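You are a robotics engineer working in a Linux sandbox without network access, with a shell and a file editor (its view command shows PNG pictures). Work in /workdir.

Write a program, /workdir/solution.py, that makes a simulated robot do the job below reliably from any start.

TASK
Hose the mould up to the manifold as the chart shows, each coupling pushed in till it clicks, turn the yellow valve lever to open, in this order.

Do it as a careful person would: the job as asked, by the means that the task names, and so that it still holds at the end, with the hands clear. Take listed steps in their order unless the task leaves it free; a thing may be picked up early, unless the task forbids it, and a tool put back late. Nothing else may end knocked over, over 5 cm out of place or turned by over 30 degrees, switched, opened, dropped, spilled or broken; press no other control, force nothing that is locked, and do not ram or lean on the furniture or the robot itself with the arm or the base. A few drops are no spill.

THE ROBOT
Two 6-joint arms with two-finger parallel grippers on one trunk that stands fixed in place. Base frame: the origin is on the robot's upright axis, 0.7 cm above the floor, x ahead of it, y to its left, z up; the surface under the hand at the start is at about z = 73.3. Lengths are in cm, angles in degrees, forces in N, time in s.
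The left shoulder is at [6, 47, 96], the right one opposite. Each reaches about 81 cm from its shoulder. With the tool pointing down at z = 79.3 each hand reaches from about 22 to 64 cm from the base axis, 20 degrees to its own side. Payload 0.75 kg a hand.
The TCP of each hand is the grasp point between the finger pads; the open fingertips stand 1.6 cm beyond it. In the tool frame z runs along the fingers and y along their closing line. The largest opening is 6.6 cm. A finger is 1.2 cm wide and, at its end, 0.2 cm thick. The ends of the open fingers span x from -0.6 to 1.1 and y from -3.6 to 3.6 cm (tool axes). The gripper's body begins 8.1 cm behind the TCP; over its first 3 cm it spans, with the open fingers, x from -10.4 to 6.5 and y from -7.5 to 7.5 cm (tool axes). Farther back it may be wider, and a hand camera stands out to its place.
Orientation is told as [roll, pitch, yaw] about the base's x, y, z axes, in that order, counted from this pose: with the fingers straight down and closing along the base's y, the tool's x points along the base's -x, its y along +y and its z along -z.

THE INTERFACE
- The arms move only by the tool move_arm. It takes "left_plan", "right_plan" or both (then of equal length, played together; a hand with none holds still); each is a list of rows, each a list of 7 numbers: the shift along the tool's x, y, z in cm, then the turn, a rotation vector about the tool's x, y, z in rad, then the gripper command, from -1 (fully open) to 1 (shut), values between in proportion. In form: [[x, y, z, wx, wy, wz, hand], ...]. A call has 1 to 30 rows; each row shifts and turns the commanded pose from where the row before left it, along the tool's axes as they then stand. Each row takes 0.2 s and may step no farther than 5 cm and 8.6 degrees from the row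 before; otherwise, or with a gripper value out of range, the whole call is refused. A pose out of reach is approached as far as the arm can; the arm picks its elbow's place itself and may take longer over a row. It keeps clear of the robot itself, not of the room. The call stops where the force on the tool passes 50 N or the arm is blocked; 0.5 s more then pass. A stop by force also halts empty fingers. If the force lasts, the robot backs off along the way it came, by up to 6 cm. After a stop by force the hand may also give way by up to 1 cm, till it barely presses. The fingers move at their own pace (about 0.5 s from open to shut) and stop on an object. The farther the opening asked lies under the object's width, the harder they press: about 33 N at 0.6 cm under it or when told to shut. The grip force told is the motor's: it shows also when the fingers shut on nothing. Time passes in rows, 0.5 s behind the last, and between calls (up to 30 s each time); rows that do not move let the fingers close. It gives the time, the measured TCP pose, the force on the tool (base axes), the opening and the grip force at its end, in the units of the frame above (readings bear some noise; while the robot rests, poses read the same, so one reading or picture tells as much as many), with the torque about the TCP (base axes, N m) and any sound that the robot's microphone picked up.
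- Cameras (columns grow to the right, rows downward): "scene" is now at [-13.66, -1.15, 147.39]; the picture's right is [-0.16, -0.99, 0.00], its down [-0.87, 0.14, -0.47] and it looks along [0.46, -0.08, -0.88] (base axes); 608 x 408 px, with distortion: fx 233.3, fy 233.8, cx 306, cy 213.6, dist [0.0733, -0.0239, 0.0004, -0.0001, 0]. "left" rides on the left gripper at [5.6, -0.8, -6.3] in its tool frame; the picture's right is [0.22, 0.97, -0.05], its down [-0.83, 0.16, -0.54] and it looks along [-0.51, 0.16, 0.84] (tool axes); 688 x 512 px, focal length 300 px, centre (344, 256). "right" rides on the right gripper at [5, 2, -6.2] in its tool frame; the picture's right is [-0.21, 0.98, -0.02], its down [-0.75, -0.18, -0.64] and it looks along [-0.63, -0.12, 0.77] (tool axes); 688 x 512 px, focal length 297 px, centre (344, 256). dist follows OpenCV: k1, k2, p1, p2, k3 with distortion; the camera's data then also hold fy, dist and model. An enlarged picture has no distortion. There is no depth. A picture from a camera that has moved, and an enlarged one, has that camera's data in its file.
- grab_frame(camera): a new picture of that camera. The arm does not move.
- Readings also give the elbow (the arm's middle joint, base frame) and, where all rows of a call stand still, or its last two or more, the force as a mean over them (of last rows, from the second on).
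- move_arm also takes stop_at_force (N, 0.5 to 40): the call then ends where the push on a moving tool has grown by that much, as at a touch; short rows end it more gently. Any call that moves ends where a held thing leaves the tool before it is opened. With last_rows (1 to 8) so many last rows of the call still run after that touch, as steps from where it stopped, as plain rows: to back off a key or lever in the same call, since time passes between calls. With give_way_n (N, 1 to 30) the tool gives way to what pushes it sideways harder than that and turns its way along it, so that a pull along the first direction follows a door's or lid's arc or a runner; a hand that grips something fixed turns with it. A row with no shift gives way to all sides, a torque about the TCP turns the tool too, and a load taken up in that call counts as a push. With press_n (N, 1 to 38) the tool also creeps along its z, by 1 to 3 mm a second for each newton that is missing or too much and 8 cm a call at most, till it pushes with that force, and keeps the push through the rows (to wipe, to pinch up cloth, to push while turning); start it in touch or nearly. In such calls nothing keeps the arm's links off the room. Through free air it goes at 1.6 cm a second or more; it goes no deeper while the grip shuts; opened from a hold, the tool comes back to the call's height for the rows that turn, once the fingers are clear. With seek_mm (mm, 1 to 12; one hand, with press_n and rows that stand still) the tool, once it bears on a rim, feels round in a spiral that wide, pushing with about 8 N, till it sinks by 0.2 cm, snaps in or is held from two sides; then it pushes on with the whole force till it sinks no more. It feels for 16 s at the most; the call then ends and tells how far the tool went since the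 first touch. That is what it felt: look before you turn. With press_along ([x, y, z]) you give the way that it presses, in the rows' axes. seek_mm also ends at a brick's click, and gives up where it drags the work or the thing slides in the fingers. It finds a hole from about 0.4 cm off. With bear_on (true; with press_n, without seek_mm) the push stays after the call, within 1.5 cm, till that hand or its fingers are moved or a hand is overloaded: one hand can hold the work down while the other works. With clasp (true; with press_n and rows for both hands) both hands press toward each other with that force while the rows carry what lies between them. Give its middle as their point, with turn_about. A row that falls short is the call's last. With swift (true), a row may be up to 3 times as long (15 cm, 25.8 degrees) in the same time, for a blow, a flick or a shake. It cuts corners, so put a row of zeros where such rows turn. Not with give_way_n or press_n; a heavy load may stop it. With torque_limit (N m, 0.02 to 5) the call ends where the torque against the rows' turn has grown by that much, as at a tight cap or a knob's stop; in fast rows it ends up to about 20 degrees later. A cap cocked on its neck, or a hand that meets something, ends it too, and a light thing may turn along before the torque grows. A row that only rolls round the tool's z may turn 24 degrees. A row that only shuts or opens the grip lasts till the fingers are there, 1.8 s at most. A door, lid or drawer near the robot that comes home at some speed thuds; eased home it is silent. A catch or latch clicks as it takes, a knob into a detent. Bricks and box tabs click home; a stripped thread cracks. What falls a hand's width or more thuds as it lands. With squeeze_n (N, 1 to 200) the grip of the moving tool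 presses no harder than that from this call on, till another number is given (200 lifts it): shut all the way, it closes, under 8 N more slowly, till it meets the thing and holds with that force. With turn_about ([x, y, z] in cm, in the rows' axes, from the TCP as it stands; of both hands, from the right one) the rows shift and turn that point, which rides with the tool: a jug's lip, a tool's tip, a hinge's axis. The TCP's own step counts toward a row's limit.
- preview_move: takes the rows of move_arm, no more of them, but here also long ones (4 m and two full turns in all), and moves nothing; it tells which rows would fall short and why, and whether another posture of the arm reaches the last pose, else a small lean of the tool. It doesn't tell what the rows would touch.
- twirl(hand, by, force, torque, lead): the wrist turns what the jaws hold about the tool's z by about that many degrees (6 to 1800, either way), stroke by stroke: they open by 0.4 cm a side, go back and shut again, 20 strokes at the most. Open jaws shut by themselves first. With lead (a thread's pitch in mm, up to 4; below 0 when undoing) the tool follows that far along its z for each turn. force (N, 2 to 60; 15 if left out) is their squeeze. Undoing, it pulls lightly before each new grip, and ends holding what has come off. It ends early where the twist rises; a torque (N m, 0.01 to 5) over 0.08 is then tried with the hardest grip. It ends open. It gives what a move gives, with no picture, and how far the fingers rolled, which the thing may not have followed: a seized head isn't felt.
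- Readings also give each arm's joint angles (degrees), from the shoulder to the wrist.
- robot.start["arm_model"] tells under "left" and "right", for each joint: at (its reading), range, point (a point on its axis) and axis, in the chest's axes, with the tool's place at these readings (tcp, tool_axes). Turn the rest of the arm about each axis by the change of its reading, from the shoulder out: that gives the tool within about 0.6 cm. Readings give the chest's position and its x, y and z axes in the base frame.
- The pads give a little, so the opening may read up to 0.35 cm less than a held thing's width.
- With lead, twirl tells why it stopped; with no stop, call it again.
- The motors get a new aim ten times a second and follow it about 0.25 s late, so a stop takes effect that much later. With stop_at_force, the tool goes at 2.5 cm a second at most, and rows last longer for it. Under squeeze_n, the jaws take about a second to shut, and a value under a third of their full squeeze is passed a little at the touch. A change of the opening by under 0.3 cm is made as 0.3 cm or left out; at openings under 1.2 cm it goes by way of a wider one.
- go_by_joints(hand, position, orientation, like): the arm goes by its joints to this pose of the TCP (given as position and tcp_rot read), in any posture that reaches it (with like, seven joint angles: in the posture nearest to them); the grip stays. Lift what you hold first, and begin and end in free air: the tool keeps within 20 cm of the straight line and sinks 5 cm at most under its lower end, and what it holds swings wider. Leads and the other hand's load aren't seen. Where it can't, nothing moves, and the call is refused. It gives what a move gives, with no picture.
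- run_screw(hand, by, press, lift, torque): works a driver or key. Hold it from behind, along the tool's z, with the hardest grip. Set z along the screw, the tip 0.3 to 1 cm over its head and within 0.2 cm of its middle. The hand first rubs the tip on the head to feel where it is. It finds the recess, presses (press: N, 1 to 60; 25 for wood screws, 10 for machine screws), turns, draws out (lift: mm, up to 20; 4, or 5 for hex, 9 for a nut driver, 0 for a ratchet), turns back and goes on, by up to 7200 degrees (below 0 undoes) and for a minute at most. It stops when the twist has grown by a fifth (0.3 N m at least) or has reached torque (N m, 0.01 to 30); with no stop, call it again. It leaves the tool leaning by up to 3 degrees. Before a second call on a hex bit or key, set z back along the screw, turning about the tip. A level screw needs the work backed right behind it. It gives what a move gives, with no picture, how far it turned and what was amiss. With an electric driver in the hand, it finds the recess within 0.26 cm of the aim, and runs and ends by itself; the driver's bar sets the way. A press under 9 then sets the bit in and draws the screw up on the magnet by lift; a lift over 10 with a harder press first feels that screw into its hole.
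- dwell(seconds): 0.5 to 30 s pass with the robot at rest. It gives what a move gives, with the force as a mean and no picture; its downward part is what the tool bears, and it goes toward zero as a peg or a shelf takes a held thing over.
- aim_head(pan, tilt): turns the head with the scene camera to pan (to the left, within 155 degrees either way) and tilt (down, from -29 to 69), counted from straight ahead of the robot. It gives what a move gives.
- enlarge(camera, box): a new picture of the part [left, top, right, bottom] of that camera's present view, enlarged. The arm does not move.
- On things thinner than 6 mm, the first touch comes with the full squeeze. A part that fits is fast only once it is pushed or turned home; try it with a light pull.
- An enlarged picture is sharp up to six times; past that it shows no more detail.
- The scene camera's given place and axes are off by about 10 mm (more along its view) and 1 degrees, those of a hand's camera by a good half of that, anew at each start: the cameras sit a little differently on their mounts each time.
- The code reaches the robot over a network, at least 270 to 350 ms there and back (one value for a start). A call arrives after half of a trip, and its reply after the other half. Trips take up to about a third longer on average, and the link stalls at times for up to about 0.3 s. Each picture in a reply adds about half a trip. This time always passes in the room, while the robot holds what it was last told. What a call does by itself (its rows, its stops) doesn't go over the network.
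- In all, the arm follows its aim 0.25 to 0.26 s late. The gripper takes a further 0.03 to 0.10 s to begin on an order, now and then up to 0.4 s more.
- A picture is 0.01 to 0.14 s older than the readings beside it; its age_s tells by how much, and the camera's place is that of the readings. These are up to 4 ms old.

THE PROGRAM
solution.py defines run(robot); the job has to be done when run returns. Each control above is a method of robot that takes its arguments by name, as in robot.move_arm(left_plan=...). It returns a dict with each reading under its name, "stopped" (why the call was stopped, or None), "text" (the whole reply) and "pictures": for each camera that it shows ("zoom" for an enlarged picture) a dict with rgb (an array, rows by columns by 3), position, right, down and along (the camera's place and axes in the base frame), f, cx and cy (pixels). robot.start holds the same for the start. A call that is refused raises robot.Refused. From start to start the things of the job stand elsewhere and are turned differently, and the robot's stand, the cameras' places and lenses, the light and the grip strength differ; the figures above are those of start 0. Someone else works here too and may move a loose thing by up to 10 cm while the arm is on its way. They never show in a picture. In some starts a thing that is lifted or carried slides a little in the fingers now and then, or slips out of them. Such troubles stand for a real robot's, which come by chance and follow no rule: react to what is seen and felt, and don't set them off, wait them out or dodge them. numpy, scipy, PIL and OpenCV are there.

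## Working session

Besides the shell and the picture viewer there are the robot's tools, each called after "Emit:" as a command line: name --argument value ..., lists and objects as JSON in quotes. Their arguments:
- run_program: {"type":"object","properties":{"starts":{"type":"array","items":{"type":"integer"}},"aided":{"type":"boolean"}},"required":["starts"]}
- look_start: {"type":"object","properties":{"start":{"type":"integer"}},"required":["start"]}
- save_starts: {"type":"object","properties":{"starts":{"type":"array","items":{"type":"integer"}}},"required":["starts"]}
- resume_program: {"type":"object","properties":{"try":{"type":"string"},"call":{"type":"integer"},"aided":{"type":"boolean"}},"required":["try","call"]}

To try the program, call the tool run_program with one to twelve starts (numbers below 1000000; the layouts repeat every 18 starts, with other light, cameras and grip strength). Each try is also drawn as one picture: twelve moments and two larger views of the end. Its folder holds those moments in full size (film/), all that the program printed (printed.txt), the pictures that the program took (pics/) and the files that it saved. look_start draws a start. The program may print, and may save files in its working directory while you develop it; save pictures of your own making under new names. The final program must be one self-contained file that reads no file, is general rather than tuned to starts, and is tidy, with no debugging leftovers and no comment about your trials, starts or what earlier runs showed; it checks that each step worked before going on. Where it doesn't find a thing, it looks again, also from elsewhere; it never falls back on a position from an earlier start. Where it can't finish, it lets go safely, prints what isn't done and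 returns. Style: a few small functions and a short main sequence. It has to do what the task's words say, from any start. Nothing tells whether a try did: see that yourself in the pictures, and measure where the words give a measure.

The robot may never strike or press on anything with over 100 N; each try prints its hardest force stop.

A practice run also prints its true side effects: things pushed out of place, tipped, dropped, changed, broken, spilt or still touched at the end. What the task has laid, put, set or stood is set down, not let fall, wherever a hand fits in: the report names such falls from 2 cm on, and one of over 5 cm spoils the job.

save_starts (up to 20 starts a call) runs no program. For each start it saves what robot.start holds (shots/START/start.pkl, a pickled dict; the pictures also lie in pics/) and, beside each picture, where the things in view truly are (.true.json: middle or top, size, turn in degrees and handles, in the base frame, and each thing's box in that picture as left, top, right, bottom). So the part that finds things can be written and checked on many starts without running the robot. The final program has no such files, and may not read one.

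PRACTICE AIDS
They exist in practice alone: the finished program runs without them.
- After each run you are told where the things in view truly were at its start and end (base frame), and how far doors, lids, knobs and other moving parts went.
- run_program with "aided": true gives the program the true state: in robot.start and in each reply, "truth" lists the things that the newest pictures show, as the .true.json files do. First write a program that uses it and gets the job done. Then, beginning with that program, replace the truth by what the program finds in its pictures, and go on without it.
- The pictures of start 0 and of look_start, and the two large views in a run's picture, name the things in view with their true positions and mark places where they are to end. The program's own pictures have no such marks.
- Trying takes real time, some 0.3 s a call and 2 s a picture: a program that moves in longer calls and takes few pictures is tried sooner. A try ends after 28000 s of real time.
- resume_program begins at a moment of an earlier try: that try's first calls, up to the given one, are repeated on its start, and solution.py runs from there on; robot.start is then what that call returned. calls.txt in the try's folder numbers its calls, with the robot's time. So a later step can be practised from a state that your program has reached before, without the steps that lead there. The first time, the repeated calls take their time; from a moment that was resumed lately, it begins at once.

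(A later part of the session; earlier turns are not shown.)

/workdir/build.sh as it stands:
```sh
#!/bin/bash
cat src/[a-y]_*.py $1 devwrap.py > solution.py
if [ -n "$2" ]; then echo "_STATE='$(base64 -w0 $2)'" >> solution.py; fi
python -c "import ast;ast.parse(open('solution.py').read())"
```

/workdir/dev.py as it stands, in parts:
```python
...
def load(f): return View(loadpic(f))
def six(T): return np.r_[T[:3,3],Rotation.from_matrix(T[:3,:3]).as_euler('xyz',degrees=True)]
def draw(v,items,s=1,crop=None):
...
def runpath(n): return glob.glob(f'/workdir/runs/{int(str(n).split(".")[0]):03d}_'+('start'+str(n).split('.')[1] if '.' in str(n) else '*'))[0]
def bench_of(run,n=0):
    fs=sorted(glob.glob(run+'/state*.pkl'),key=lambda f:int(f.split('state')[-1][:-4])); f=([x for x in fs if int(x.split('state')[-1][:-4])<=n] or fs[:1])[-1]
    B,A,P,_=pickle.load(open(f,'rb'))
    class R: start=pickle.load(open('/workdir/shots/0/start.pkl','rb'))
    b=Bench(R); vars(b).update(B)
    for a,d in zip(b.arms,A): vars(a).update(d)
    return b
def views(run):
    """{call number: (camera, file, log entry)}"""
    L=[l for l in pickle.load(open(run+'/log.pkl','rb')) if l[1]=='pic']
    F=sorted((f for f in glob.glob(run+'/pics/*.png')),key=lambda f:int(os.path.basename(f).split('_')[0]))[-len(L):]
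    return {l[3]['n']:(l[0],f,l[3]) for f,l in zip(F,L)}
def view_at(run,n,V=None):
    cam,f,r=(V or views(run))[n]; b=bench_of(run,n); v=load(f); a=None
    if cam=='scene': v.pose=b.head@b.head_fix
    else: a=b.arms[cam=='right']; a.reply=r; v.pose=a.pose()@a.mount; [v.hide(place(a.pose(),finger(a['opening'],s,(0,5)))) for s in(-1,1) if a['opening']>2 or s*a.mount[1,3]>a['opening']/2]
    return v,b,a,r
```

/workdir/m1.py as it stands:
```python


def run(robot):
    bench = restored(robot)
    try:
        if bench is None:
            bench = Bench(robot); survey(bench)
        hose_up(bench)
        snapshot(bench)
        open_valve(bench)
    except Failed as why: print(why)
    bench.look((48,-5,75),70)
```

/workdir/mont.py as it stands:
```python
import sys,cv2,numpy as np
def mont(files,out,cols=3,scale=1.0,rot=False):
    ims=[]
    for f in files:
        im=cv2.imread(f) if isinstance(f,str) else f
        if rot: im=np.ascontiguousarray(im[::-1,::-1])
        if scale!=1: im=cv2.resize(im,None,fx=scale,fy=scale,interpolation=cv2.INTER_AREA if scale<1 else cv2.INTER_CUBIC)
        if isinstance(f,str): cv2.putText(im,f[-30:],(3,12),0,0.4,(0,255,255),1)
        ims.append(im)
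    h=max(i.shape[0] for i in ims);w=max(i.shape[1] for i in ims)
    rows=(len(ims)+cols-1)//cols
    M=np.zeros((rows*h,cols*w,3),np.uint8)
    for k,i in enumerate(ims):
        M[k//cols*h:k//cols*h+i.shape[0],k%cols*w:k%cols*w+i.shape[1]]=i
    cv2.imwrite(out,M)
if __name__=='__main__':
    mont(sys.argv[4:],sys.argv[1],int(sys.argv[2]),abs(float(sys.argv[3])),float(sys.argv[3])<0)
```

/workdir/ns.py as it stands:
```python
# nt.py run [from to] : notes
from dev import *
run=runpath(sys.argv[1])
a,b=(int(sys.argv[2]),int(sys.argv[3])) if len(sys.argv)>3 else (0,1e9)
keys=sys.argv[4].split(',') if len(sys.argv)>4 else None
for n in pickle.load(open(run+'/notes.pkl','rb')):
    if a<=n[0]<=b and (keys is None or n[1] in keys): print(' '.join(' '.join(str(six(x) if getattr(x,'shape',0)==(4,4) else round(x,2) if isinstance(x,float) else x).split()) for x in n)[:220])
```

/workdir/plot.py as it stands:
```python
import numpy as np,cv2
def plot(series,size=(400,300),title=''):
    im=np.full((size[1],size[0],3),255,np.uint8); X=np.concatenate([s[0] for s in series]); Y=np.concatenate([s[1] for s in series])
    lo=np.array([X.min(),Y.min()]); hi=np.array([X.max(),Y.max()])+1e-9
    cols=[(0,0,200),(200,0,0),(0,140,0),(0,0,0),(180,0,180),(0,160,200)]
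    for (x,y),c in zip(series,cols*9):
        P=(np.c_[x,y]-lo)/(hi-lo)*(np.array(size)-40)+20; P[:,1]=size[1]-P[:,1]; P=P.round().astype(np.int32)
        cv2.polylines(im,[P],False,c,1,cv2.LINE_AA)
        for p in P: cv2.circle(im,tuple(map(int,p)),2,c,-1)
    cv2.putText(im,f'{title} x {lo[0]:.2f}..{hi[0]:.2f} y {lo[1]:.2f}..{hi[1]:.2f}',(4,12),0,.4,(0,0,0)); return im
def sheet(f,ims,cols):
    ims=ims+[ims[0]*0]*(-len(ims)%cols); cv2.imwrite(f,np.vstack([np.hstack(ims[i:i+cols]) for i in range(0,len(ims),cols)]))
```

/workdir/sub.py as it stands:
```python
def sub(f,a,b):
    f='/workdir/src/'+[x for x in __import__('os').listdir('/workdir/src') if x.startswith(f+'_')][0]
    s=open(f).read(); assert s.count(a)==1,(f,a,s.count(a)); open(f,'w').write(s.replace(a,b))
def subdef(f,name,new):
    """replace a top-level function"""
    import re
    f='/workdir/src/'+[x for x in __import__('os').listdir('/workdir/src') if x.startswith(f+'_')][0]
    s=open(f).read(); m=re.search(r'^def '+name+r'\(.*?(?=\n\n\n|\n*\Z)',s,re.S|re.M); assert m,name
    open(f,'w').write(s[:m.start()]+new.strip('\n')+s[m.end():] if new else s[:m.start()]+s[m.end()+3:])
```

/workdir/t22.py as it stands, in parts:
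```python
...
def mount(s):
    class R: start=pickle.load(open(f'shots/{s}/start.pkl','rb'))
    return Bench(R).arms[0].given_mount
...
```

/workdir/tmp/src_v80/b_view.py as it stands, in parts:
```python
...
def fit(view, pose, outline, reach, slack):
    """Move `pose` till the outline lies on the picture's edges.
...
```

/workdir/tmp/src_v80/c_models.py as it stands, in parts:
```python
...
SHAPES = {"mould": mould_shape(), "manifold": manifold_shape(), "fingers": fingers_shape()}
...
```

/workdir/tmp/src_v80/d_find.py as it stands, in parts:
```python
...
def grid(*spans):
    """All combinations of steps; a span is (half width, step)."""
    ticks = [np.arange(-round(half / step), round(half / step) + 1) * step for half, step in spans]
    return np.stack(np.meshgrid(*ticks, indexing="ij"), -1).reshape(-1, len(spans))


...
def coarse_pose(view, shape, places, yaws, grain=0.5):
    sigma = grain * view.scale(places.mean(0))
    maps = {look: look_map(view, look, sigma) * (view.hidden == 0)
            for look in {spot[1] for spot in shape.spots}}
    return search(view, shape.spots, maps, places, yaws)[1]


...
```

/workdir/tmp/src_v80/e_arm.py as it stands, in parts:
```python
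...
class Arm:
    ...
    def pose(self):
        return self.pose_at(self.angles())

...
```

Emit:
run_program --starts '[164,413,431,408,426,412,410,403,401,417,409,400]' --aided true

```text
start 164: the program ran to its end; ended at 588 s after 323 calls; force stops 1, the hardest at 50 N; side effects: none; picture: runs/082_start164/film.png
truly, at the start (base frame, cm): black hose middle [36.5, 12.3, 75.1]; black coupling middle [43.1, 22.6, 75.4], turned -58.0 degrees; black coupling middle [48.3, 11.3, 75.4], turned -67.0 degrees; red hose middle [25.0, -6.8, 75.0]; red coupling middle [39.3, 5.3, 75.4], turned -79.0 degrees; red coupling middle [31.5, -22.8, 75.4], turned -115.0 degrees; blue hose middle [32.4, -47.2, 75.1]; blue coupling middle [35.7, -35.2, 75.4], turned -53.0 degrees; blue coupling middle [45.1, -45.2, 75.4], turned -47.0 degrees; yellow valve lever middle [53.0, 0.2, 84.5], turned to 0.0 degrees (shut 0.0, open 90.0)
truly, at the end (base frame, cm): black hose middle [40.1, -23.0, 78.3]; black coupling middle [50.7, -21.9, 80.1], turned -99.0 degrees; black coupling middle [49.7, -27.4, 80.1], turned -98.0 degrees; red hose middle [40.7, -14.7, 79.4]; red coupling middle [48.8, 2.3, 80.1], turned -93.0 degrees; red coupling middle [49.0, -32.9, 80.1], turned -101.0 degrees; blue hose middle [39.5, -10.3, 77.9]; blue coupling middle [48.4, -4.0, 80.1], turned -93.0 degrees; blue coupling middle [51.5, -16.4, 80.1], turned -98.0 degrees; yellow valve lever middle [57.2, -4.5, 84.5], turned to 90.0 degrees (shut 0.0, open 90.0); red tape gun middle [45.2, 74.7, 77.4], turned 2.0 degrees
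truly, parts that move: yellow valve lever turns from 0 (shut) to 90 (open) degrees: 0 at the start, 0 to 90 on the way, 90 at the end

start 413: the program ran to its end; ended at 679 s after 371 calls; force stops 0; side effects: none; picture: runs/082_start413/film.png
truly, at the start (base frame, cm): black hose middle [25.0, 21.1, 75.0]; black coupling middle [35.9, 21.2, 75.3], turned -113.0 degrees; black coupling middle [34.1, 17.1, 75.3], turned -84.0 degrees; red hose middle [34.0, -13.9, 74.9]; red coupling middle [39.5, 2.5, 75.3], turned -57.0 degrees; red coupling middle [47.9, -19.2, 75.3], turned -56.0 degrees; blue hose middle [33.1, -40.1, 75.0]; blue coupling middle [41.1, -32.3, 75.3], turned -77.0 degrees; blue coupling middle [44.3, -38.5, 75.3], turned -50.0 degrees; yellow valve lever middle [50.5, 8.9, 84.4], turned to 0.0 degrees (shut 0.0, open 90.0); steel mould middle [61.3, -13.1, 79.7], turned -118.0 degrees
truly, at the end (base frame, cm): black hose middle [44.3, -5.0, 77.4]; black coupling middle [54.7, -6.5, 80.0], turned -118.0 degrees; black coupling middle [52.1, -11.5, 80.0], turned -116.0 degrees; red hose middle [37.8, -1.1, 77.9]; red coupling middle [46.4, 11.2, 80.0], turned -96.0 degrees; red coupling middle [49.5, -16.5, 80.1], turned -117.0 degrees; blue hose middle [42.1, 0.7, 77.9]; blue coupling middle [45.7, 4.9, 80.0], turned -95.0 degrees; blue coupling middle [57.3, -1.7, 80.0], turned -115.0 degrees; yellow valve lever middle [54.5, 4.0, 84.4], turned to 90.0 degrees (shut 0.0, open 90.0)
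truly, parts that move: yellow valve lever turns from 0 (shut) to 90 (open) degrees: 0 at the start, 0 to 90 on the way, 90 at the end

start 431: the program ran to its end; ended at 675 s after 365 calls; force stops 0; side effects: none; picture: runs/082_start431/film.png
truly, at the start (base frame, cm): black hose middle [25.0, 21.1, 75.0]; black coupling middle [35.9, 21.2, 75.3], turned -113.0 degrees; black coupling middle [34.2, 17.1, 75.3], turned -84.0 degrees; red hose middle [34.0, -13.9, 74.9]; red coupling middle [39.5, 2.5, 75.3], turned -57.0 degrees; red coupling middle [47.9, -19.2, 75.3], turned -56.0 degrees; blue hose middle [33.1, -40.1, 75.0]; blue coupling middle [41.1, -32.3, 75.3], turned -78.0 degrees; blue coupling middle [44.3, -38.5, 75.3], turned -50.0 degrees; yellow valve lever middle [50.5, 8.9, 84.4], turned to 0.0 degrees (shut 0.0, open 90.0); steel mould middle [61.3, -13.1, 79.7], turned -118.0 degrees
truly, at the end (base frame, cm): black hose middle [44.3, -4.9, 77.4]; black coupling middle [54.8, -6.5, 80.0], turned -118.0 degrees; black coupling middle [52.1, -11.5, 80.0], turned -116.0 degrees; red hose middle [37.8, -1.1, 77.7]; red coupling middle [46.4, 11.3, 80.0], turned -96.0 degrees; red coupling middle [49.6, -16.5, 80.0], turned -118.0 degrees; blue hose middle [42.0, 0.7, 77.9]; blue coupling middle [45.7, 4.9, 80.0], turned -95.0 degrees; blue coupling middle [57.3, -1.6, 80.0], turned -115.0 degrees; yellow valve lever middle [54.5, 4.0, 84.4], turned to 90.0 degrees (shut 0.0, open 90.0)
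truly, parts that move: yellow valve lever turns from 0 (shut) to 90 (open) degrees: 0 at the start, 0 to 90 on the way, 90 at the end

start 408: the program ran to its end; ended at 727 s after 374 calls; force stops 0; side effects: none; picture: runs/082_start408/film.png
truly, at the start (base frame, cm): black hose middle [42.2, 17.8, 75.4]; black coupling middle [51.2, 21.2, 75.8], turned -99.0 degrees; black coupling middle [53.5, 17.4, 75.8], turned -71.0 degrees; red hose middle [27.3, -9.8, 75.4]; red coupling middle [39.3, 2.8, 75.8], turned -83.0 degrees; red coupling middle [37.5, -22.5, 75.8], turned -96.0 degrees; blue hose middle [31.7, -22.9, 75.7]; blue coupling middle [41.7, -15.8, 75.8], turned -87.0 degrees; blue coupling middle [42.9, -26.4, 75.8], turned -74.0 degrees; yellow valve lever middle [54.0, 3.2, 84.8], turned to 0.0 degrees (shut 0.0, open 90.0); steel mould middle [56.9, -23.5, 80.2], turned -115.0 degrees
truly, at the end (base frame, cm): black hose middle [39.6, -15.7, 78.4]; black coupling middle [50.1, -17.3, 80.4], turned -116.0 degrees; black coupling middle [47.8, -22.4, 80.5], turned -114.0 degrees; red hose middle [38.6, -8.7, 79.1]; red coupling middle [50.0, 5.6, 80.4], turned -95.0 degrees; red coupling middle [45.4, -27.5, 80.5], turned -115.0 degrees; blue hose middle [41.9, -4.8, 78.9]; blue coupling middle [52.4, -12.2, 80.4], turned -117.0 degrees; blue coupling middle [49.2, -0.8, 80.5], turned -95.0 degrees; yellow valve lever middle [57.9, -1.7, 84.8], turned to 90.0 degrees (shut 0.0, open 90.0)
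truly, parts that move: yellow valve lever turns from 0 (shut) to 90 (open) degrees: 0 at the start, 0 to 90 on the way, 90 at the end

start 426: the program ran to its end; ended at 613 s after 327 calls; force stops 0; side effects: none; picture: runs/082_start426/film.png
truly, at the start (base frame, cm): black hose middle [42.0, 17.7, 75.4]; black coupling middle [50.8, 20.5, 75.8], turned -103.0 degrees; black coupling middle [53.5, 17.4, 75.8], turned -72.0 degrees; red hose middle [27.3, -9.8, 75.4]; red coupling middle [39.2, 2.9, 75.8], turned -82.0 degrees; red coupling middle [37.5, -22.5, 75.8], turned -96.0 degrees; blue hose middle [31.6, -22.9, 75.7]; blue coupling middle [41.6, -15.9, 75.8], turned -88.0 degrees; blue coupling middle [42.8, -26.4, 75.8], turned -73.0 degrees; yellow valve lever middle [54.0, 3.2, 84.8], turned to 0.0 degrees (shut 0.0, open 90.0); steel mould middle [56.9, -23.5, 80.2], turned -115.0 degrees
truly, at the end (base frame, cm): black hose middle [40.7, -13.5, 79.3]; black coupling middle [50.1, -17.2, 80.4], turned -117.0 degrees; black coupling middle [47.7, -22.3, 80.4], turned -117.0 degrees; red hose middle [38.8, -8.9, 78.7]; red coupling middle [50.0, 5.6, 80.4], turned -96.0 degrees; red coupling middle [45.3, -27.4, 80.5], turned -115.0 degrees; blue hose middle [41.1, -9.3, 79.8]; blue coupling middle [49.2, -0.8, 80.5], turned -95.0 degrees; blue coupling middle [52.4, -12.3, 80.5], turned -113.0 degrees; yellow valve lever middle [57.9, -1.7, 84.8], turned to 90.0 degrees (shut 0.0, open 90.0)
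truly, parts that move: yellow valve lever turns from 0 (shut) to 90 (open) degrees: 0 at the start, 0 to 90 on the way, 90 at the end

start 412: the program ran to its end; ended at 787 s after 438 calls; force stops 1, the hardest at 50 N; side effects: none; picture: runs/082_start412/film.png
truly, at the start (base frame, cm): black hose middle [27.6, 9.8, 75.0]; black coupling middle [38.2, 16.3, 75.3], turned -78.0 degrees; black coupling middle [37.2, 7.2, 75.3], turned -70.0 degrees; red hose middle [31.1, -14.2, 74.9]; red coupling middle [39.3, -0.7, 75.3], turned -75.0 degrees; red coupling middle [44.9, -21.9, 75.3], turned -75.0 degrees; blue hose middle [31.3, -39.4, 75.0]; blue coupling middle [36.0, -27.6, 75.3], turned -53.0 degrees; blue coupling middle [40.7, -35.4, 75.3], turned -21.0 degrees; yellow valve lever middle [49.9, 4.7, 84.4], turned to 0.0 degrees (shut 0.0, open 90.0); steel mould middle [58.3, -20.1, 79.7], turned -105.0 degrees
truly, at the end (base frame, cm): black hose middle [39.9, -15.0, 78.2]; black coupling middle [50.5, -15.0, 80.0], turned -106.0 degrees; black coupling middle [49.0, -20.5, 80.0], turned -104.0 degrees; red hose middle [36.8, -9.1, 78.4]; red coupling middle [45.4, 6.2, 80.0], turned -86.0 degrees; red coupling middle [47.5, -25.8, 80.0], turned -106.0 degrees; blue hose middle [38.9, -6.1, 77.6]; blue coupling middle [46.0, -0.2, 80.0], turned -85.0 degrees; blue coupling middle [52.0, -9.7, 80.0], turned -104.0 degrees; yellow valve lever middle [54.8, 0.6, 84.4], turned to 90.0 degrees (shut 0.0, open 90.0); red tape gun middle [31.5, 77.3, 77.3], turned 10.0 degrees
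truly, parts that move: yellow valve lever turns from 0 (shut) to 90 (open) degrees: 0 at the start, 0 to 90 on the way, 90 at the end
Port 3: the black coupling is not where it was seen.
Port FLOW: the coupling did not click in port FLOW.

start 410: the program ran to its end; ended at 847 s after 455 calls; force stops 0; side effects: none; picture: runs/082_start410/film.png
truly, at the start (base frame, cm): black hose middle [24.6, 27.0, 74.4]; black coupling middle [37.0, 24.9, 74.7], turned -122.0 degrees; black coupling middle [28.2, 16.1, 74.7], turned -132.0 degrees; red hose middle [29.8, 0.3, 74.3]; red coupling middle [38.8, 15.5, 74.7], turned -63.0 degrees; red coupling middle [41.5, -6.0, 74.7], turned -57.0 degrees; blue hose middle [28.1, -35.2, 74.4]; blue coupling middle [39.0, -34.7, 74.7], turned -128.0 degrees; blue coupling middle [36.7, -44.7, 74.7], turned -109.0 degrees; yellow valve lever middle [49.3, 8.0, 83.8], turned to 0.0 degrees (shut 0.0, open 90.0); steel mould middle [55.0, -17.0, 79.1], turned -103.0 degrees
truly, at the end (base frame, cm): black hose middle [36.4, -12.8, 77.2]; black coupling middle [46.9, -12.3, 79.4], turned -104.0 degrees; black coupling middle [45.6, -17.8, 79.4], turned -102.0 degrees; red hose middle [35.8, -5.7, 78.4]; red coupling middle [45.1, 10.1, 79.4], turned -92.0 degrees; red coupling middle [44.5, -23.3, 79.4], turned -102.0 degrees; blue hose middle [36.2, -1.5, 76.9]; blue coupling middle [44.9, 3.7, 79.4], turned -92.0 degrees; blue coupling middle [48.3, -6.9, 79.4], turned -102.0 degrees; yellow valve lever middle [53.7, 3.4, 83.8], turned to 90.0 degrees (shut 0.0, open 90.0)
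truly, parts that move: yellow valve lever turns from 0 (shut) to 90 (open) degrees: 0 at the start, 0 to 90 on the way, 90 at the end

start 403: the program ran to its end; ended at 590 s after 341 calls; force stops 0; side effects: none; picture: runs/082_start403/film.png
truly, at the start (base frame, cm): black hose middle [46.6, 13.4, 74.1]; black coupling middle [57.2, 16.5, 74.4], turned -103.0 degrees; black coupling middle [56.6, 7.3, 74.4], turned -96.0 degrees; red hose middle [27.1, -22.9, 74.0]; red coupling middle [32.0, -7.8, 74.4], turned -62.0 degrees; red coupling middle [42.3, -27.3, 74.4], turned -62.0 degrees; blue hose middle [25.0, -36.4, 74.2]; blue coupling middle [26.9, -23.3, 74.5], turned -43.0 degrees; blue coupling middle [39.2, -36.0, 74.4], turned -61.0 degrees; yellow valve lever middle [51.7, 0.0, 83.5], turned to 0.0 degrees (shut 0.0, open 90.0); steel mould middle [64.6, -20.8, 78.8], turned -52.0 degrees
truly, at the end (base frame, cm): black hose middle [49.6, -32.5, 77.6]; black coupling middle [59.4, -28.4, 79.1], turned -48.0 degrees; black coupling middle [55.9, -24.1, 79.1], turned 127.0 degrees; red hose middle [50.2, -17.5, 79.8]; red coupling middle [47.4, 1.8, 79.2], turned -87.0 degrees; red coupling middle [62.9, -32.8, 79.2], turned -54.0 degrees; blue hose middle [40.6, -15.3, 77.4]; blue coupling middle [47.5, -4.6, 79.1], turned -88.0 degrees; blue coupling middle [52.5, -19.6, 79.1], turned -52.0 degrees; yellow valve lever middle [56.3, -4.3, 83.5], turned to 90.0 degrees (shut 0.0, open 90.0); red tape gun middle [37.7, 73.6, 76.4], turned 6.0 degrees
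truly, parts that move: yellow valve lever turns from 0 (shut) to 90 (open) degrees: 0 at the start, 0 to 90 on the way, 90 at the end

start 401: the program ran to its end; ended at 668 s after 375 calls; force stops 0; side effects: none; picture: runs/082_start401/film.png
truly, at the start (base frame, cm): black hose middle [31.5, 29.1, 74.6]; black coupling middle [43.7, 31.3, 74.9], turned -110.0 degrees; black coupling middle [37.5, 18.0, 74.9], turned -123.0 degrees; red hose middle [26.5, -10.9, 74.5]; red coupling middle [34.5, 4.3, 74.9], turned -65.0 degrees; red coupling middle [40.1, -20.0, 74.9], turned -82.0 degrees; blue hose middle [33.3, -27.0, 75.0]; blue coupling middle [43.8, -26.3, 75.0], turned -125.0 degrees; blue coupling middle [43.1, -34.5, 74.9], turned -98.0 degrees; yellow valve lever middle [46.5, 6.8, 84.0], turned to 0.0 degrees (shut 0.0, open 90.0); steel mould middle [62.3, -11.4, 79.3], turned -55.0 degrees
truly, at the end (base frame, cm): black hose middle [46.9, -22.5, 77.7]; black coupling middle [53.5, -14.2, 79.6], turned -56.0 degrees; black coupling middle [56.7, -18.8, 79.6], turned -55.0 degrees; red hose middle [45.2, -9.6, 80.0]; red coupling middle [42.1, 8.6, 79.7], turned -88.0 degrees; red coupling middle [59.9, -23.3, 79.7], turned -56.0 degrees; blue hose middle [37.2, -8.0, 77.5]; blue coupling middle [50.3, -9.6, 79.6], turned 125.0 degrees; blue coupling middle [42.1, 2.2, 79.6], turned -88.0 degrees; yellow valve lever middle [51.0, 2.4, 84.0], turned to 90.0 degrees (shut 0.0, open 90.0); red tape gun middle [33.8, 80.7, 76.9], turned 5.0 degrees
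truly, parts that move: yellow valve lever turns from 0 (shut) to 90 (open) degrees: 0 at the start, 0 to 90 on the way, 90 at the end

start 417: the program ran to its end; ended at 805 s after 440 calls; force stops 0; side effects: none; picture: runs/082_start417/film.png
truly, at the start (base frame, cm): black hose middle [28.6, 33.6, 73.7]; black coupling middle [36.4, 26.2, 74.1], turned -156.0 degrees; black coupling middle [31.8, 23.6, 74.1], turned -138.0 degrees; red hose middle [25.4, -1.6, 73.7]; red coupling middle [33.9, 7.5, 74.1], turned -99.0 degrees; red coupling middle [38.5, -4.8, 74.1], turned -52.0 degrees; blue hose middle [26.8, -23.6, 73.7]; blue coupling middle [35.9, -23.3, 74.1], turned -130.0 degrees; blue coupling middle [38.0, -28.5, 74.1], turned -87.0 degrees; yellow valve lever middle [51.6, 15.5, 83.2], turned to 0.0 degrees (shut 0.0, open 90.0); steel mould middle [57.0, -9.2, 78.5], turned -79.0 degrees
truly, at the end (base frame, cm): black hose middle [38.5, -13.4, 76.5]; black coupling middle [47.7, -8.2, 78.7], turned -80.0 degrees; black coupling middle [48.9, -13.8, 78.7], turned -78.0 degrees; red hose middle [42.1, -1.1, 78.9]; red coupling middle [47.5, 17.8, 78.8], turned -94.0 degrees; red coupling middle [50.1, -19.2, 78.8], turned -79.0 degrees; blue hose middle [36.5, 4.2, 76.8]; blue coupling middle [46.8, 11.5, 78.8], turned -96.0 degrees; blue coupling middle [46.7, -2.8, 78.8], turned -78.0 degrees; yellow valve lever middle [55.6, 10.5, 83.2], turned to 90.0 degrees (shut 0.0, open 90.0)
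truly, parts that move: yellow valve lever turns from 0 (shut) to 90 (open) degrees: 0 at the start, 0 to 90 on the way, 90 at the end

start 409: the program ran to its end; ended at 1644 s after 897 calls; force stops 0; side effects: none; picture: runs/082_start409/film.png
truly, at the start (base frame, cm): black hose middle [30.4, 10.5, 74.3]; black coupling middle [40.0, 17.4, 74.7], turned -78.0 degrees; black coupling middle [41.3, 7.5, 74.7], turned -79.0 degrees; red hose middle [25.6, -14.2, 74.3]; red coupling middle [37.5, -6.9, 74.7], turned -113.0 degrees; red coupling middle [35.9, -26.7, 74.7], turned -99.0 degrees; blue hose middle [25.1, -39.5, 74.3]; blue coupling middle [38.6, -36.4, 74.7], turned -101.0 degrees; blue coupling middle [32.5, -45.9, 74.7], turned -84.0 degrees; yellow valve lever middle [50.2, -0.1, 83.7], turned to 0.0 degrees (shut 0.0, open 90.0); steel mould middle [51.8, -23.7, 79.1], turned -63.0 degrees
truly, at the end (base frame, cm): black hose middle [36.5, -33.2, 77.5]; black coupling middle [45.1, -30.2, 79.4], turned -62.0 degrees; black coupling middle [42.7, -25.2, 79.3], turned -63.0 degrees; red hose middle [40.4, -17.5, 79.7]; red coupling middle [45.9, 1.9, 79.4], turned -89.0 degrees; red coupling middle [47.7, -35.1, 79.3], turned -65.0 degrees; blue hose middle [33.2, -12.8, 77.4]; blue coupling middle [45.7, -4.5, 79.3], turned -90.0 degrees; blue coupling middle [40.1, -20.2, 79.3], turned -64.0 degrees; yellow valve lever middle [54.6, -4.6, 83.7], turned to 90.0 degrees (shut 0.0, open 90.0); red tape gun middle [39.5, 74.1, 76.7], turned 4.0 degrees
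truly, parts that move: yellow valve lever turns from 0 (shut) to 90 (open) degrees: 0 at the start, 0 to 90 on the way, 90 at the end
Port 3: the coupling did not click in port 3.
Port 3: the coupling has slid in the fingers.
Port 3: the coupling did not click in port 3.
Port 3: the coupling did not click in port 3.
Port 3: the right arm was stopped.
Port 3: the coupling did not click in port 3.
Port 4: the red coupling was not gripped.
Port 4: the red coupling was not gripped.
Port 3: the right arm was stopped.

start 400: the program ran to its end; ended at 645 s after 352 calls; force stops 0; side effects: none; picture: runs/082_start400/film.png
truly, at the start (base frame, cm): black hose middle [31.3, 11.1, 74.6]; black coupling middle [42.6, 17.0, 74.9], turned -88.0 degrees; black coupling middle [40.1, 2.1, 74.9], turned -110.0 degrees; red hose middle [30.7, -18.3, 74.5]; red coupling middle [41.3, -5.2, 74.9], turned -73.0 degrees; red coupling middle [42.2, -25.7, 74.9], turned -67.0 degrees; blue hose middle [27.8, -25.3, 74.8]; blue coupling middle [40.3, -20.1, 74.9], turned -98.0 degrees; blue coupling middle [35.9, -35.5, 74.9], turned -109.0 degrees; yellow valve lever middle [52.6, 3.2, 84.0], turned to 0.0 degrees (shut 0.0, open 90.0); steel mould middle [56.8, -22.1, 79.3], turned -77.0 degrees
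truly, at the end (base frame, cm): black hose middle [38.3, -26.7, 78.0]; black coupling middle [47.6, -21.4, 79.6], turned -78.0 degrees; black coupling middle [48.9, -26.9, 79.6], turned -76.0 degrees; red hose middle [42.5, -14.5, 81.4]; red coupling middle [48.2, 4.7, 79.6], turned -83.0 degrees; red coupling middle [50.2, -32.2, 79.7], turned -79.0 degrees; blue hose middle [40.8, -13.2, 80.0]; blue coupling middle [46.2, -16.0, 79.5], turned 105.0 degrees; blue coupling middle [48.6, -1.6, 79.6], turned -84.0 degrees; yellow valve lever middle [57.4, -0.9, 84.0], turned to 90.0 degrees (shut 0.0, open 90.0); red tape gun middle [35.1, 76.1, 76.9], turned 9.0 degrees
truly, parts that move: yellow valve lever turns from 0 (shut) to 90 (open) degrees: 0 at the start, 0 to 90 on the way, 90 at the end
```

```bash
cd /workdir && python su.py 82.164 82.412 82.409 82.403; python ns.py 82.164 0 999 STOP;  python ns.py 82.412 0 999 STOP; python ns.py 82.409 0 999 STOP
```

```text
082_start164 @41 shift black l t28 | @63 3 r1.0 t16 F12 | @96 2 r0.6 t22 F24 | @131 RET l1.0 t16 F20 | @164 FLO r0.7 t10 F16 | @196 1 r1.0 t16 F16 | @228 TUG red r t22 op0.58 | @242 4 r1.0 t16 F20 | @277 lever [89, 0] STOP
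082_start412 @47 3 r0.4 t22 FAIL is not where it was seen | @70 3 r0.7 t22 F20 | @108 2 r0.4 t22 F24 | @142 RET l0.8 t22 F16 | @174 FLO r0.8 t10 runs6/2 F36 STOP FAIL d not click in port FLOW | @220 ? F16 | @239 1 r1.0 t16 F16 | @271 TUG red r t22 op0.64 | @285 TUG red r t22 op0.64 | @302 TUG red r t-2 op0.67 | @316 TUG red r t-2 op0.57 | @330 TUG red l t28 op0.66 | @344 4 r1.0 t16 F16 | @378 lever [89, -1]
082_start409 @41 shift black l t28 | @63 3 r1.0 t16 runs15/6 F20 FAIL did not click in port 3 | @136 3 r1.0 t16 runs14/4 FAIL has slid in the fingers | @199 TUG black r t-2 op1.08 | @213 3 r1.0 t16 runs12/4 F20 FAIL did not click in port 3 | @273 3 r1.0 t16 runs16/5 F32 FAIL did not click in port 3 | @350 TUG black r t10 STOP FAIL he right arm was stopped | @360 3 r0.9 t10 F32 FAIL did not click in port 3 | @405 2 r1.0 t16 runs6/2 F20 | @447 RET r0.8 t16 h28 F20 | @482 TUG red r t4 op0.59 | @496 shift red r t10 | @516 shift red r t4 | @536 FLO r0.8 t10 F28 | @571 1 r1.0 t16 F28 | @606 TUG red l t22 op0.53 | @620 TUG red l t28 op0.63 | @634 TUG red l t28 op0.59 | @648 shift red r t4 dn4 [0.2 0. 0.6] | @674 4 r1.0 t16 op3.33 FAIL coupling was not gripped | @693 4 r1.0 t16 op3.33 FAIL coupling was not gripped | @710 TUG red l t28 op0.63 | @725 4 r0.8 t22 F20 | @761 TUG black r t22 STOP FAIL he right arm was stopped | @774 TUG black r t22 op0.66 | @791 TUG black r t4 op0.56 | @805 3 r0.9 t4 runs6/1 F28 | @851 lever [89, -1]
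082_start403 @39 shift black l t28 | @61 3 r1.0 t16 F24 | @96 2 r1.0 t16 F20 | @129 RET r0.7 t16 F32 | @165 shift red r t22 | @185 FLO r1.0 t16 F28 | @220 1 r1.0 t16 F24 | @254 4 r1.0 t16 F28 | @298 lever [89, 0]
316 STOP ['stopped in row 2 (left hand): the force on the tool passed its limit at 50 N (the readings are from after the stop); the commanded pose is now the measured one']
214 STOP ['stopped in row 3 (right hand): the force on the tool passed its limit at 50 N (the readings are from after the stop); the commanded pose is now the measured one']
357 STOP ["stopped in row 8 (right hand): the force on the tool changed by as much as was asked; the commanded pose now lies on the row's line, as far along as the tool got"]
771 STOP ["stopped in row 8 (right hand): the force on the tool changed by as much as was asked; the commanded pose now lies on the row's line, as far along as the tool got"]
```

```bash
cd /workdir && python ns.py 82.164 310 320 turn; python ns.py 82.412 188 220 run,nudge,push,sight | cut -c1-130; echo; python ns.py 82.409 0 136 calib,run,nudge,push,sight | awk '$1>=41' | cut -c1-150 | head -48
```

```text
310 turn 11.93 4.94 6.45 -1.51 [-3.4, 9.3, 7.4]
311 turn 12.02 6.86 6.44 -1.52 [-10.9, 16.6, 6.5]
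312 turn 11.97 9.02 6.45 -1.52 [-14.4, 24.2, 7.5]
313 turn 11.83 11.08 6.45 -1.52 [-1.2, 12.1, 8.4]
314 turn 11.92 13.03 6.46 -1.52 [-7.8, 20.7, 10.0]
315 turn 11.99 15.16 6.46 -1.52 [-25.0, 36.8, 7.8]
189 sight [-0.55 -0.01 -1.01 0. 9.16 0.03] [46.82 3.57 80.45 -0.23 -0.18 5.12] 90
191 run -1 [-1.51 -0.57 -1.12 23.17 0.7 0.11] [-10.7, -11.4, 2.6]
192 sight [-0.56 -0.01 -1. -0.02 9.38 -0.14] [46.84 3.55 80.42 -0.31 -0.24 5.06] 79
194 run -0.6 [-0.62 0.08 0.01 23.77 0.16 0.2 ] [-11.7, -11.1, 2.2]
195 sight [-0.56 -0.01 -1.01 -0. 8.93 -0.03] [46.85 3.55 80.42 -0.38 -0.08 5.08] 90
197 run 0.9 [ 0.24 0.24 -0.26 23.56 0.87 0.04] [-17.5, -18.5, 3.7]
197 nudge 0.24 0.24 -0.26
199 run -0.6 [-0.62 0.13 -0.02 24.15 0.05 -0.22] [-11.7, -12.1, 2.5]
200 sight [-0.6 -0.01 -1. -0.05 2.48 -0.47] [46.85 3.56 80.42 -0.33 0.02 5.04] 94
202 run -0.6 [-0.59 0.12 -0.04 23.92 0.05 -0.08] [-12.8, -12.5, 1.4]
203 sight [-0.6 -0.01 -1. -0.02 2.5 -0.52] [46.86 3.56 80.46 -0.44 -0.03 5.04] 82
205 run 0.9 [ 0.59 0.12 -0.13 24.02 0.54 -0.16] [-16.1, -17.1, 2.4]
206 nudge 0.72 0.02 -0.05
207 push 8 [ 0.8 -0.01 -0.06 23.77 0.28 0.64] [-13.6, -6.1, 2.2]
208 push 12 [ 0.86 0. -0.06 23.77 0.18 0.64] [-25.0, -13.3, 1.0]
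209 push 16 [ 0.99 -0.01 -0.05 23.89 0.06 0.95] [-28.7, -13.2, 1.1]
210 push 20 [ 1.03 -0.02 -0.06 23.87 0.5 0.29] [-34.4, -17.0, 4.7]
211 push 24 [ 1.03 -0.02 -0.07 23.66 0.62 0.09] [-34.4, -15.5, 1.5]
212 push 28 [ 1.08 -0.02 -0.08 23.55 0.64 -0.2 ] [-36.2, -17.3, 1.4]
213 push 32 [ 1.13 0.01 -0.09 23.84 0.65 -0.39] [-27.0, -11.5, 8.9]
214 push 36 [ 1.11 -0.03 -0.1 23.5 1.21 -1.25] [9.6, 9.5, 3.7]

41 calib 13 [0.18 0.13 0.07 0.49 0.57 0.2 ] [-1.67 0.11 0.24 4.43 -0.85 0.04] [-0.46 -0.26 -0.03 2.14 1.46 -5.55] [46.95 -1.09 79.26 0. 0. -1.17] [ 44
81 sight [-0.6 -0.32 -1.26 0.04 9.36 0.19] [ 44.96 -26.93 79.06 -0.67 -0.06 26.6 ] 134
83 run -1 [-1.51 0.07 -0.43 24.01 0.78 -0.21] [-10.0, -2.4, 2.1]
84 sight [-1.13 -0.21 -0.52 0.12 11.55 0.64] [ 44.88 -26.92 79.08 -1.21 -0.35 26.72] 145
86 run -0.6 [-0.77 0.03 -0. 24.18 -0.07 0.15] [-10.6, -1.5, 1.7]
87 sight [-1.05 -0.23 -0.62 0.15 11.33 0.74] [ 44.9 -26.92 79.08 -1.33 -0.38 26.59] 202
89 run 0.9 [-0.44 0.03 -0.66 24.33 2.15 1.27] [-26.7, -9.5, 7.3]
89 nudge -0.44 0.03 -0.66
91 run -0.6 [-0.68 0.02 -0.09 23.89 0.34 -0.06] [-11.1, -1.2, 2.3]
92 sight [-1.1 -0.21 -0.56 0.14 11.2 0.7 ] [ 44.88 -26.94 79.07 -1.33 -0.31 26.6 ] 196
94 run 0.9 [-0.47 0.14 -0.71 24.44 2.06 1.19] [-28.0, -9.9, 8.2]
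94 nudge -0.46 0.13 -0.57
96 run -0.6 [-0.7 -0.04 -0.11 23.88 0.05 0.03] [-9.8, -2.3, 2.6]
97 sight [-1.09 -0.22 -0.59 0.15 11.02 0.78] [ 44.89 -26.93 79.07 -1.31 -0.28 26.6 ] 192
99 run 0.9 [-0.47 -0. -0.76 24.35 2.04 1.28] [-27.5, -10.3, 7.7]
99 nudge -0.46 -0.05 -0.62
101 run -0.6 [-0.59 0. -0.12 24.01 0.11 -0.04] [-9.8, -1.2, 1.8]
102 sight [-1.08 -0.22 -0.6 0.14 10.9 0.73] [ 44.91 -26.95 79.05 -1.37 -0.33 26.55] 195
104 run 0.9 [-0.02 0.1 -0.19 24.44 1.01 0.73] [-23.1, -8.2, 9.9]
105 nudge -0.03 0.13 -0.04
107 run -0.6 [-0.64 0. -0.09 23.95 -0. -0.1 ] [-10.5, -1.8, 2.5]
108 sight [-1.11 -0.23 -0.67 0.14 1.7 1.25] [ 44.9 -26.93 79.06 -1.36 -0.3 26.61] 194
110 run -0.6 [-0.55 0.12 0.09 24.23 -0.14 0.16] [-10.6, -2.6, 1.9]
111 sight [-0.67 -0.32 -1.28 0. -1.31 0.66] [ 44.83 -26.87 79.05 -1.26 -0.4 26.71] 203
113 run -0.6 [-0.53 0.07 -0.16 24.28 -0.23 -0.05] [-10.4, -1.9, 1.9]
114 sight [-0.66 -0.33 -1.29 0.03 -1.28 0.43] [ 44.81 -26.9 79.06 -1.24 -0.52 26.78] 162
116 run 0.9 [ 0.39 0.05 -0.16 24.1 1.14 -0.1 ] [-19.3, -5.3, 5.6]
117 nudge 0.38 -0.0 -0.15
119 run -0.6 [-0.57 0.14 -0.13 24.09 0.01 0.08] [-10.5, -3.0, 1.6]
120 sight [-0.67 -0.32 -1.28 0.04 -1.04 0.44] [ 44.83 -26.9 79.04 -1.21 -0.53 26.84] 161
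122 run 0.9 [ 0.42 0.04 -0.14 24.35 1.17 -0.57] [-19.9, -6.2, 7.0]
123 nudge 0.42 0.04 -0.09
124 push 8 [ 0.45 0.04 -0.09 24.4 1.81 -1.22] [-21.8, -6.2, 4.8]
125 push 12 [ 0.45 0.04 -0.08 24.4 1.81 -1.22] [-19.6, -6.6, 2.3]
126 push 16 [ 0.46 0.01 -0.09 24.31 2.05 -1.7 ] [-25.9, -9.1, 3.1]
127 push 20 [ 0.49 -0. -0.1 24.31 2.17 -2.1 ] [-26.6, -11.1, 5.2]
```

```bash
cd /workdir && rm -f tmp/m.png; cat > t82.py <<'E'
from dev import *
from plot import sheet
run=runpath('82.409'); V=views(run); b=bench_of(run); ims=[]
for a in b.arms: print(six(a.given_mount),six(a.mount))
n=min(k for k in V if V[k][0]=='right'); v=load(V[n][1]); a=b.arms[1]; v.pose=a.mount
print(n,V[n][2]['right_opening'])
p,h=fit(v,np.eye(4),SHAPES['fingers'].outline,0.05,[.01]*6); print(h.mean())
ims.append(draw(v,[(np.eye(4),SHAPES['fingers'].outline,h)]))
N=pickle.load(open(run+'/notes.pkl','rb'))
for k in (87,):
    v,b,a,r=view_at(run,k,V); s=[x for x in N if x[0]==k and x[1]=='sight'][0]; print(r['right_opening'])
    ims.append(draw(v,[(a.pose()@s[2],partial(coupling_outline,'black'),None),(s[3],SHAPES['mould'].outline,None)]))
ims=[(255*(i/255)**.6).astype(np.uint8)[::-1,::-1] for i in ims]
ims=[cv2.resize(i,(826,614),interpolation=cv2.INTER_CUBIC) for i in ims]
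sheet('tmp/m.png',ims,2)
E
python t82.py
```

```text
[ -4.59  -1.12   6.5  139.4    1.52 107.96] [ -5.33  -0.98   7.58 139.3    1.61 107.78]
[ -4.61   1.81   6.49 140.15   2.77  74.88] [ -5.17   1.78   7.39 140.11   2.92  75.54]
5 6.61
0.8589743589743589
1.65
```

View /workdir/tmp/m.png

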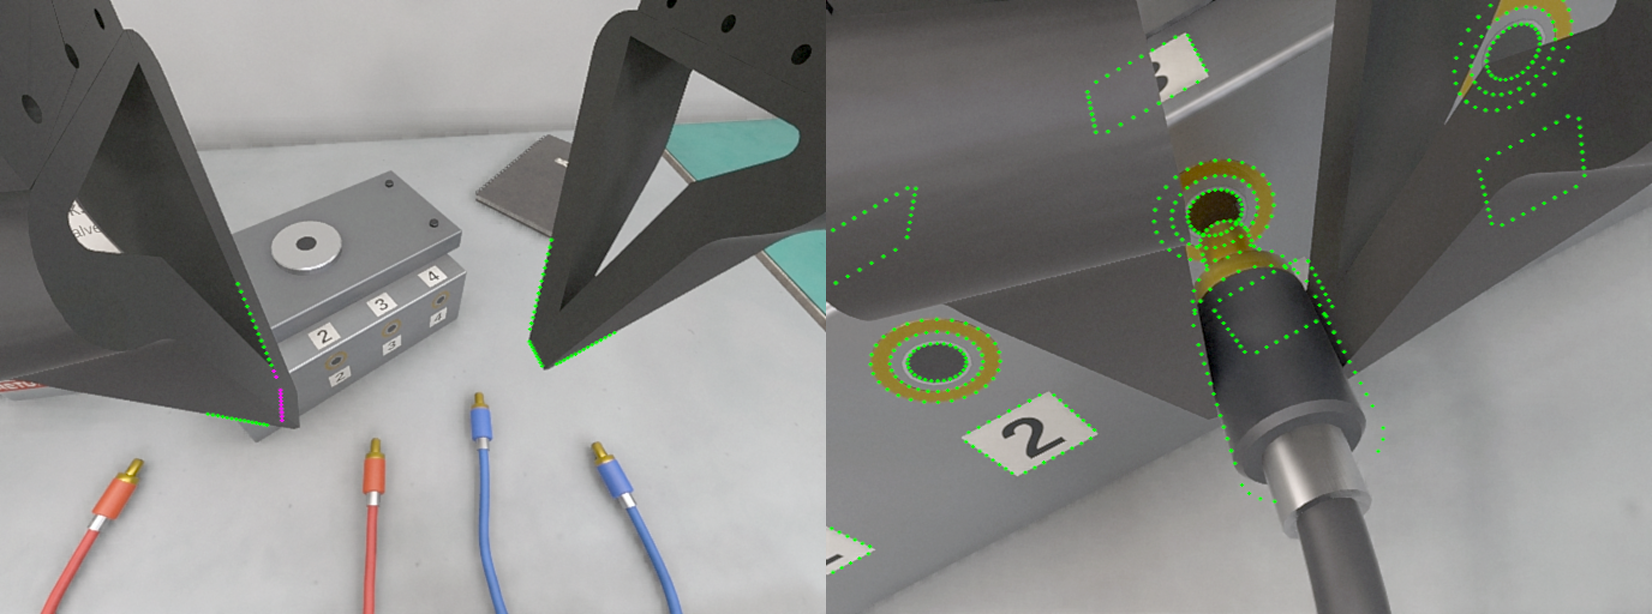

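```bash
cd /workdir && cat > t83.py <<'E'
from dev import *
from multiprocessing import Pool
def mountfit(view):
    shape = SHAPES["fingers"]
    places = grid((1.4, 0.1), (1.4, 0.1), (2.6, 0.2)) @ view.pose[:3, :3].T
    pose = coarse_pose(view, shape, places, [0], grain=0.08)
    pose, hits = fit(view, pose, shape.outline, 0.25, (2, 2, 2, 0.4, 0.4, 0.4))
    return (inv(pose) @ view.pose)[:3,3],hits.mean(),min(p.mean() for p in np.split(hits,[15,24,39,54,63]))
def one(run):
    out=[]
    try: V=views(run); b=bench_of(run)
    except Exception: return out
    if min(V)>3: return out
    for a in b.arms:
        n=min(k for k in V if V[k][0]==a.side); r=[]
        for f in V[n][1],run+f'/pics/000_{a.side}.png':
            v=load(f); v.pose=a.given_mount; r.append(mountfit(v))
        out.append((run[14:],a.side[0],r,a.mount[:3,3]))
    return out
runs={r.split('start')[1]:r for r in sorted(glob.glob('/workdir/runs/0[5-8]*')) if len(glob.glob(r+'/state*.pkl'))>5}
with Pool(4) as p: R=sum(p.map(one,runs.values()),[])
pickle.dump(R,open('tmp/mounts.pkl','wb'))
print(len(R))
for i in (0,1): print(np.histogram([r[2][i][1] for r in R],[0,.8,.85,.88,.9,.93,.96,1.01])[0])
for run,s,r,m in R:
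    d=r[0][0]-r[1][0]
    if r[0][1]<.96 or (r[1][1]>.8 and abs(d).max()>.1): print(run,s,np.array(r[0][1:]),np.array(r[1][1:]),d,abs(m-r[1][0]).max().round(2))
E
python t83.py
```

```text
256
[  1   0   1   1   0   3 250]
[  5   0   0   0   0   8 243]
050_start38 l [0.88 0.  ] [1. 1.] [0.   0.01 0.01] 0.01
050_start40 r [0.46 0.  ] [1. 1.] [ 1.2  -1.15 -2.21] 0.01
053_start88 l [0.95 0.8 ] [1. 1.] [-0.01  0.01  0.  ] 0.01
066_start271 l [0.95 0.78] [1. 1.] [-0.01  0.03  0.01] 0.03
066_start279 l [0.94 0.56] [0.99 0.93] [-0.    0.02  0.03] 0.03
082_start409 r [0.86 0.  ] [0.97 0.87] [ 0.15 -0.29 -0.58] 0.58
```

```bash
cd /workdir && cat > tmp/ed.py <<'E'
from sub import sub
sub('d','view.pose if hits.mean() > 0.8 else None','view.pose if hits.mean() > 0.92 else None')
E
PYTHONPATH=. python tmp/ed.py; ./build.sh m1.py; python -c "
print([n for n in range(450,468) if n%18 not in (6,8,10,11,15)])"
```

```text
[450, 451, 452, 453, 454, 455, 457, 459, 462, 463, 464, 466, 467]
```

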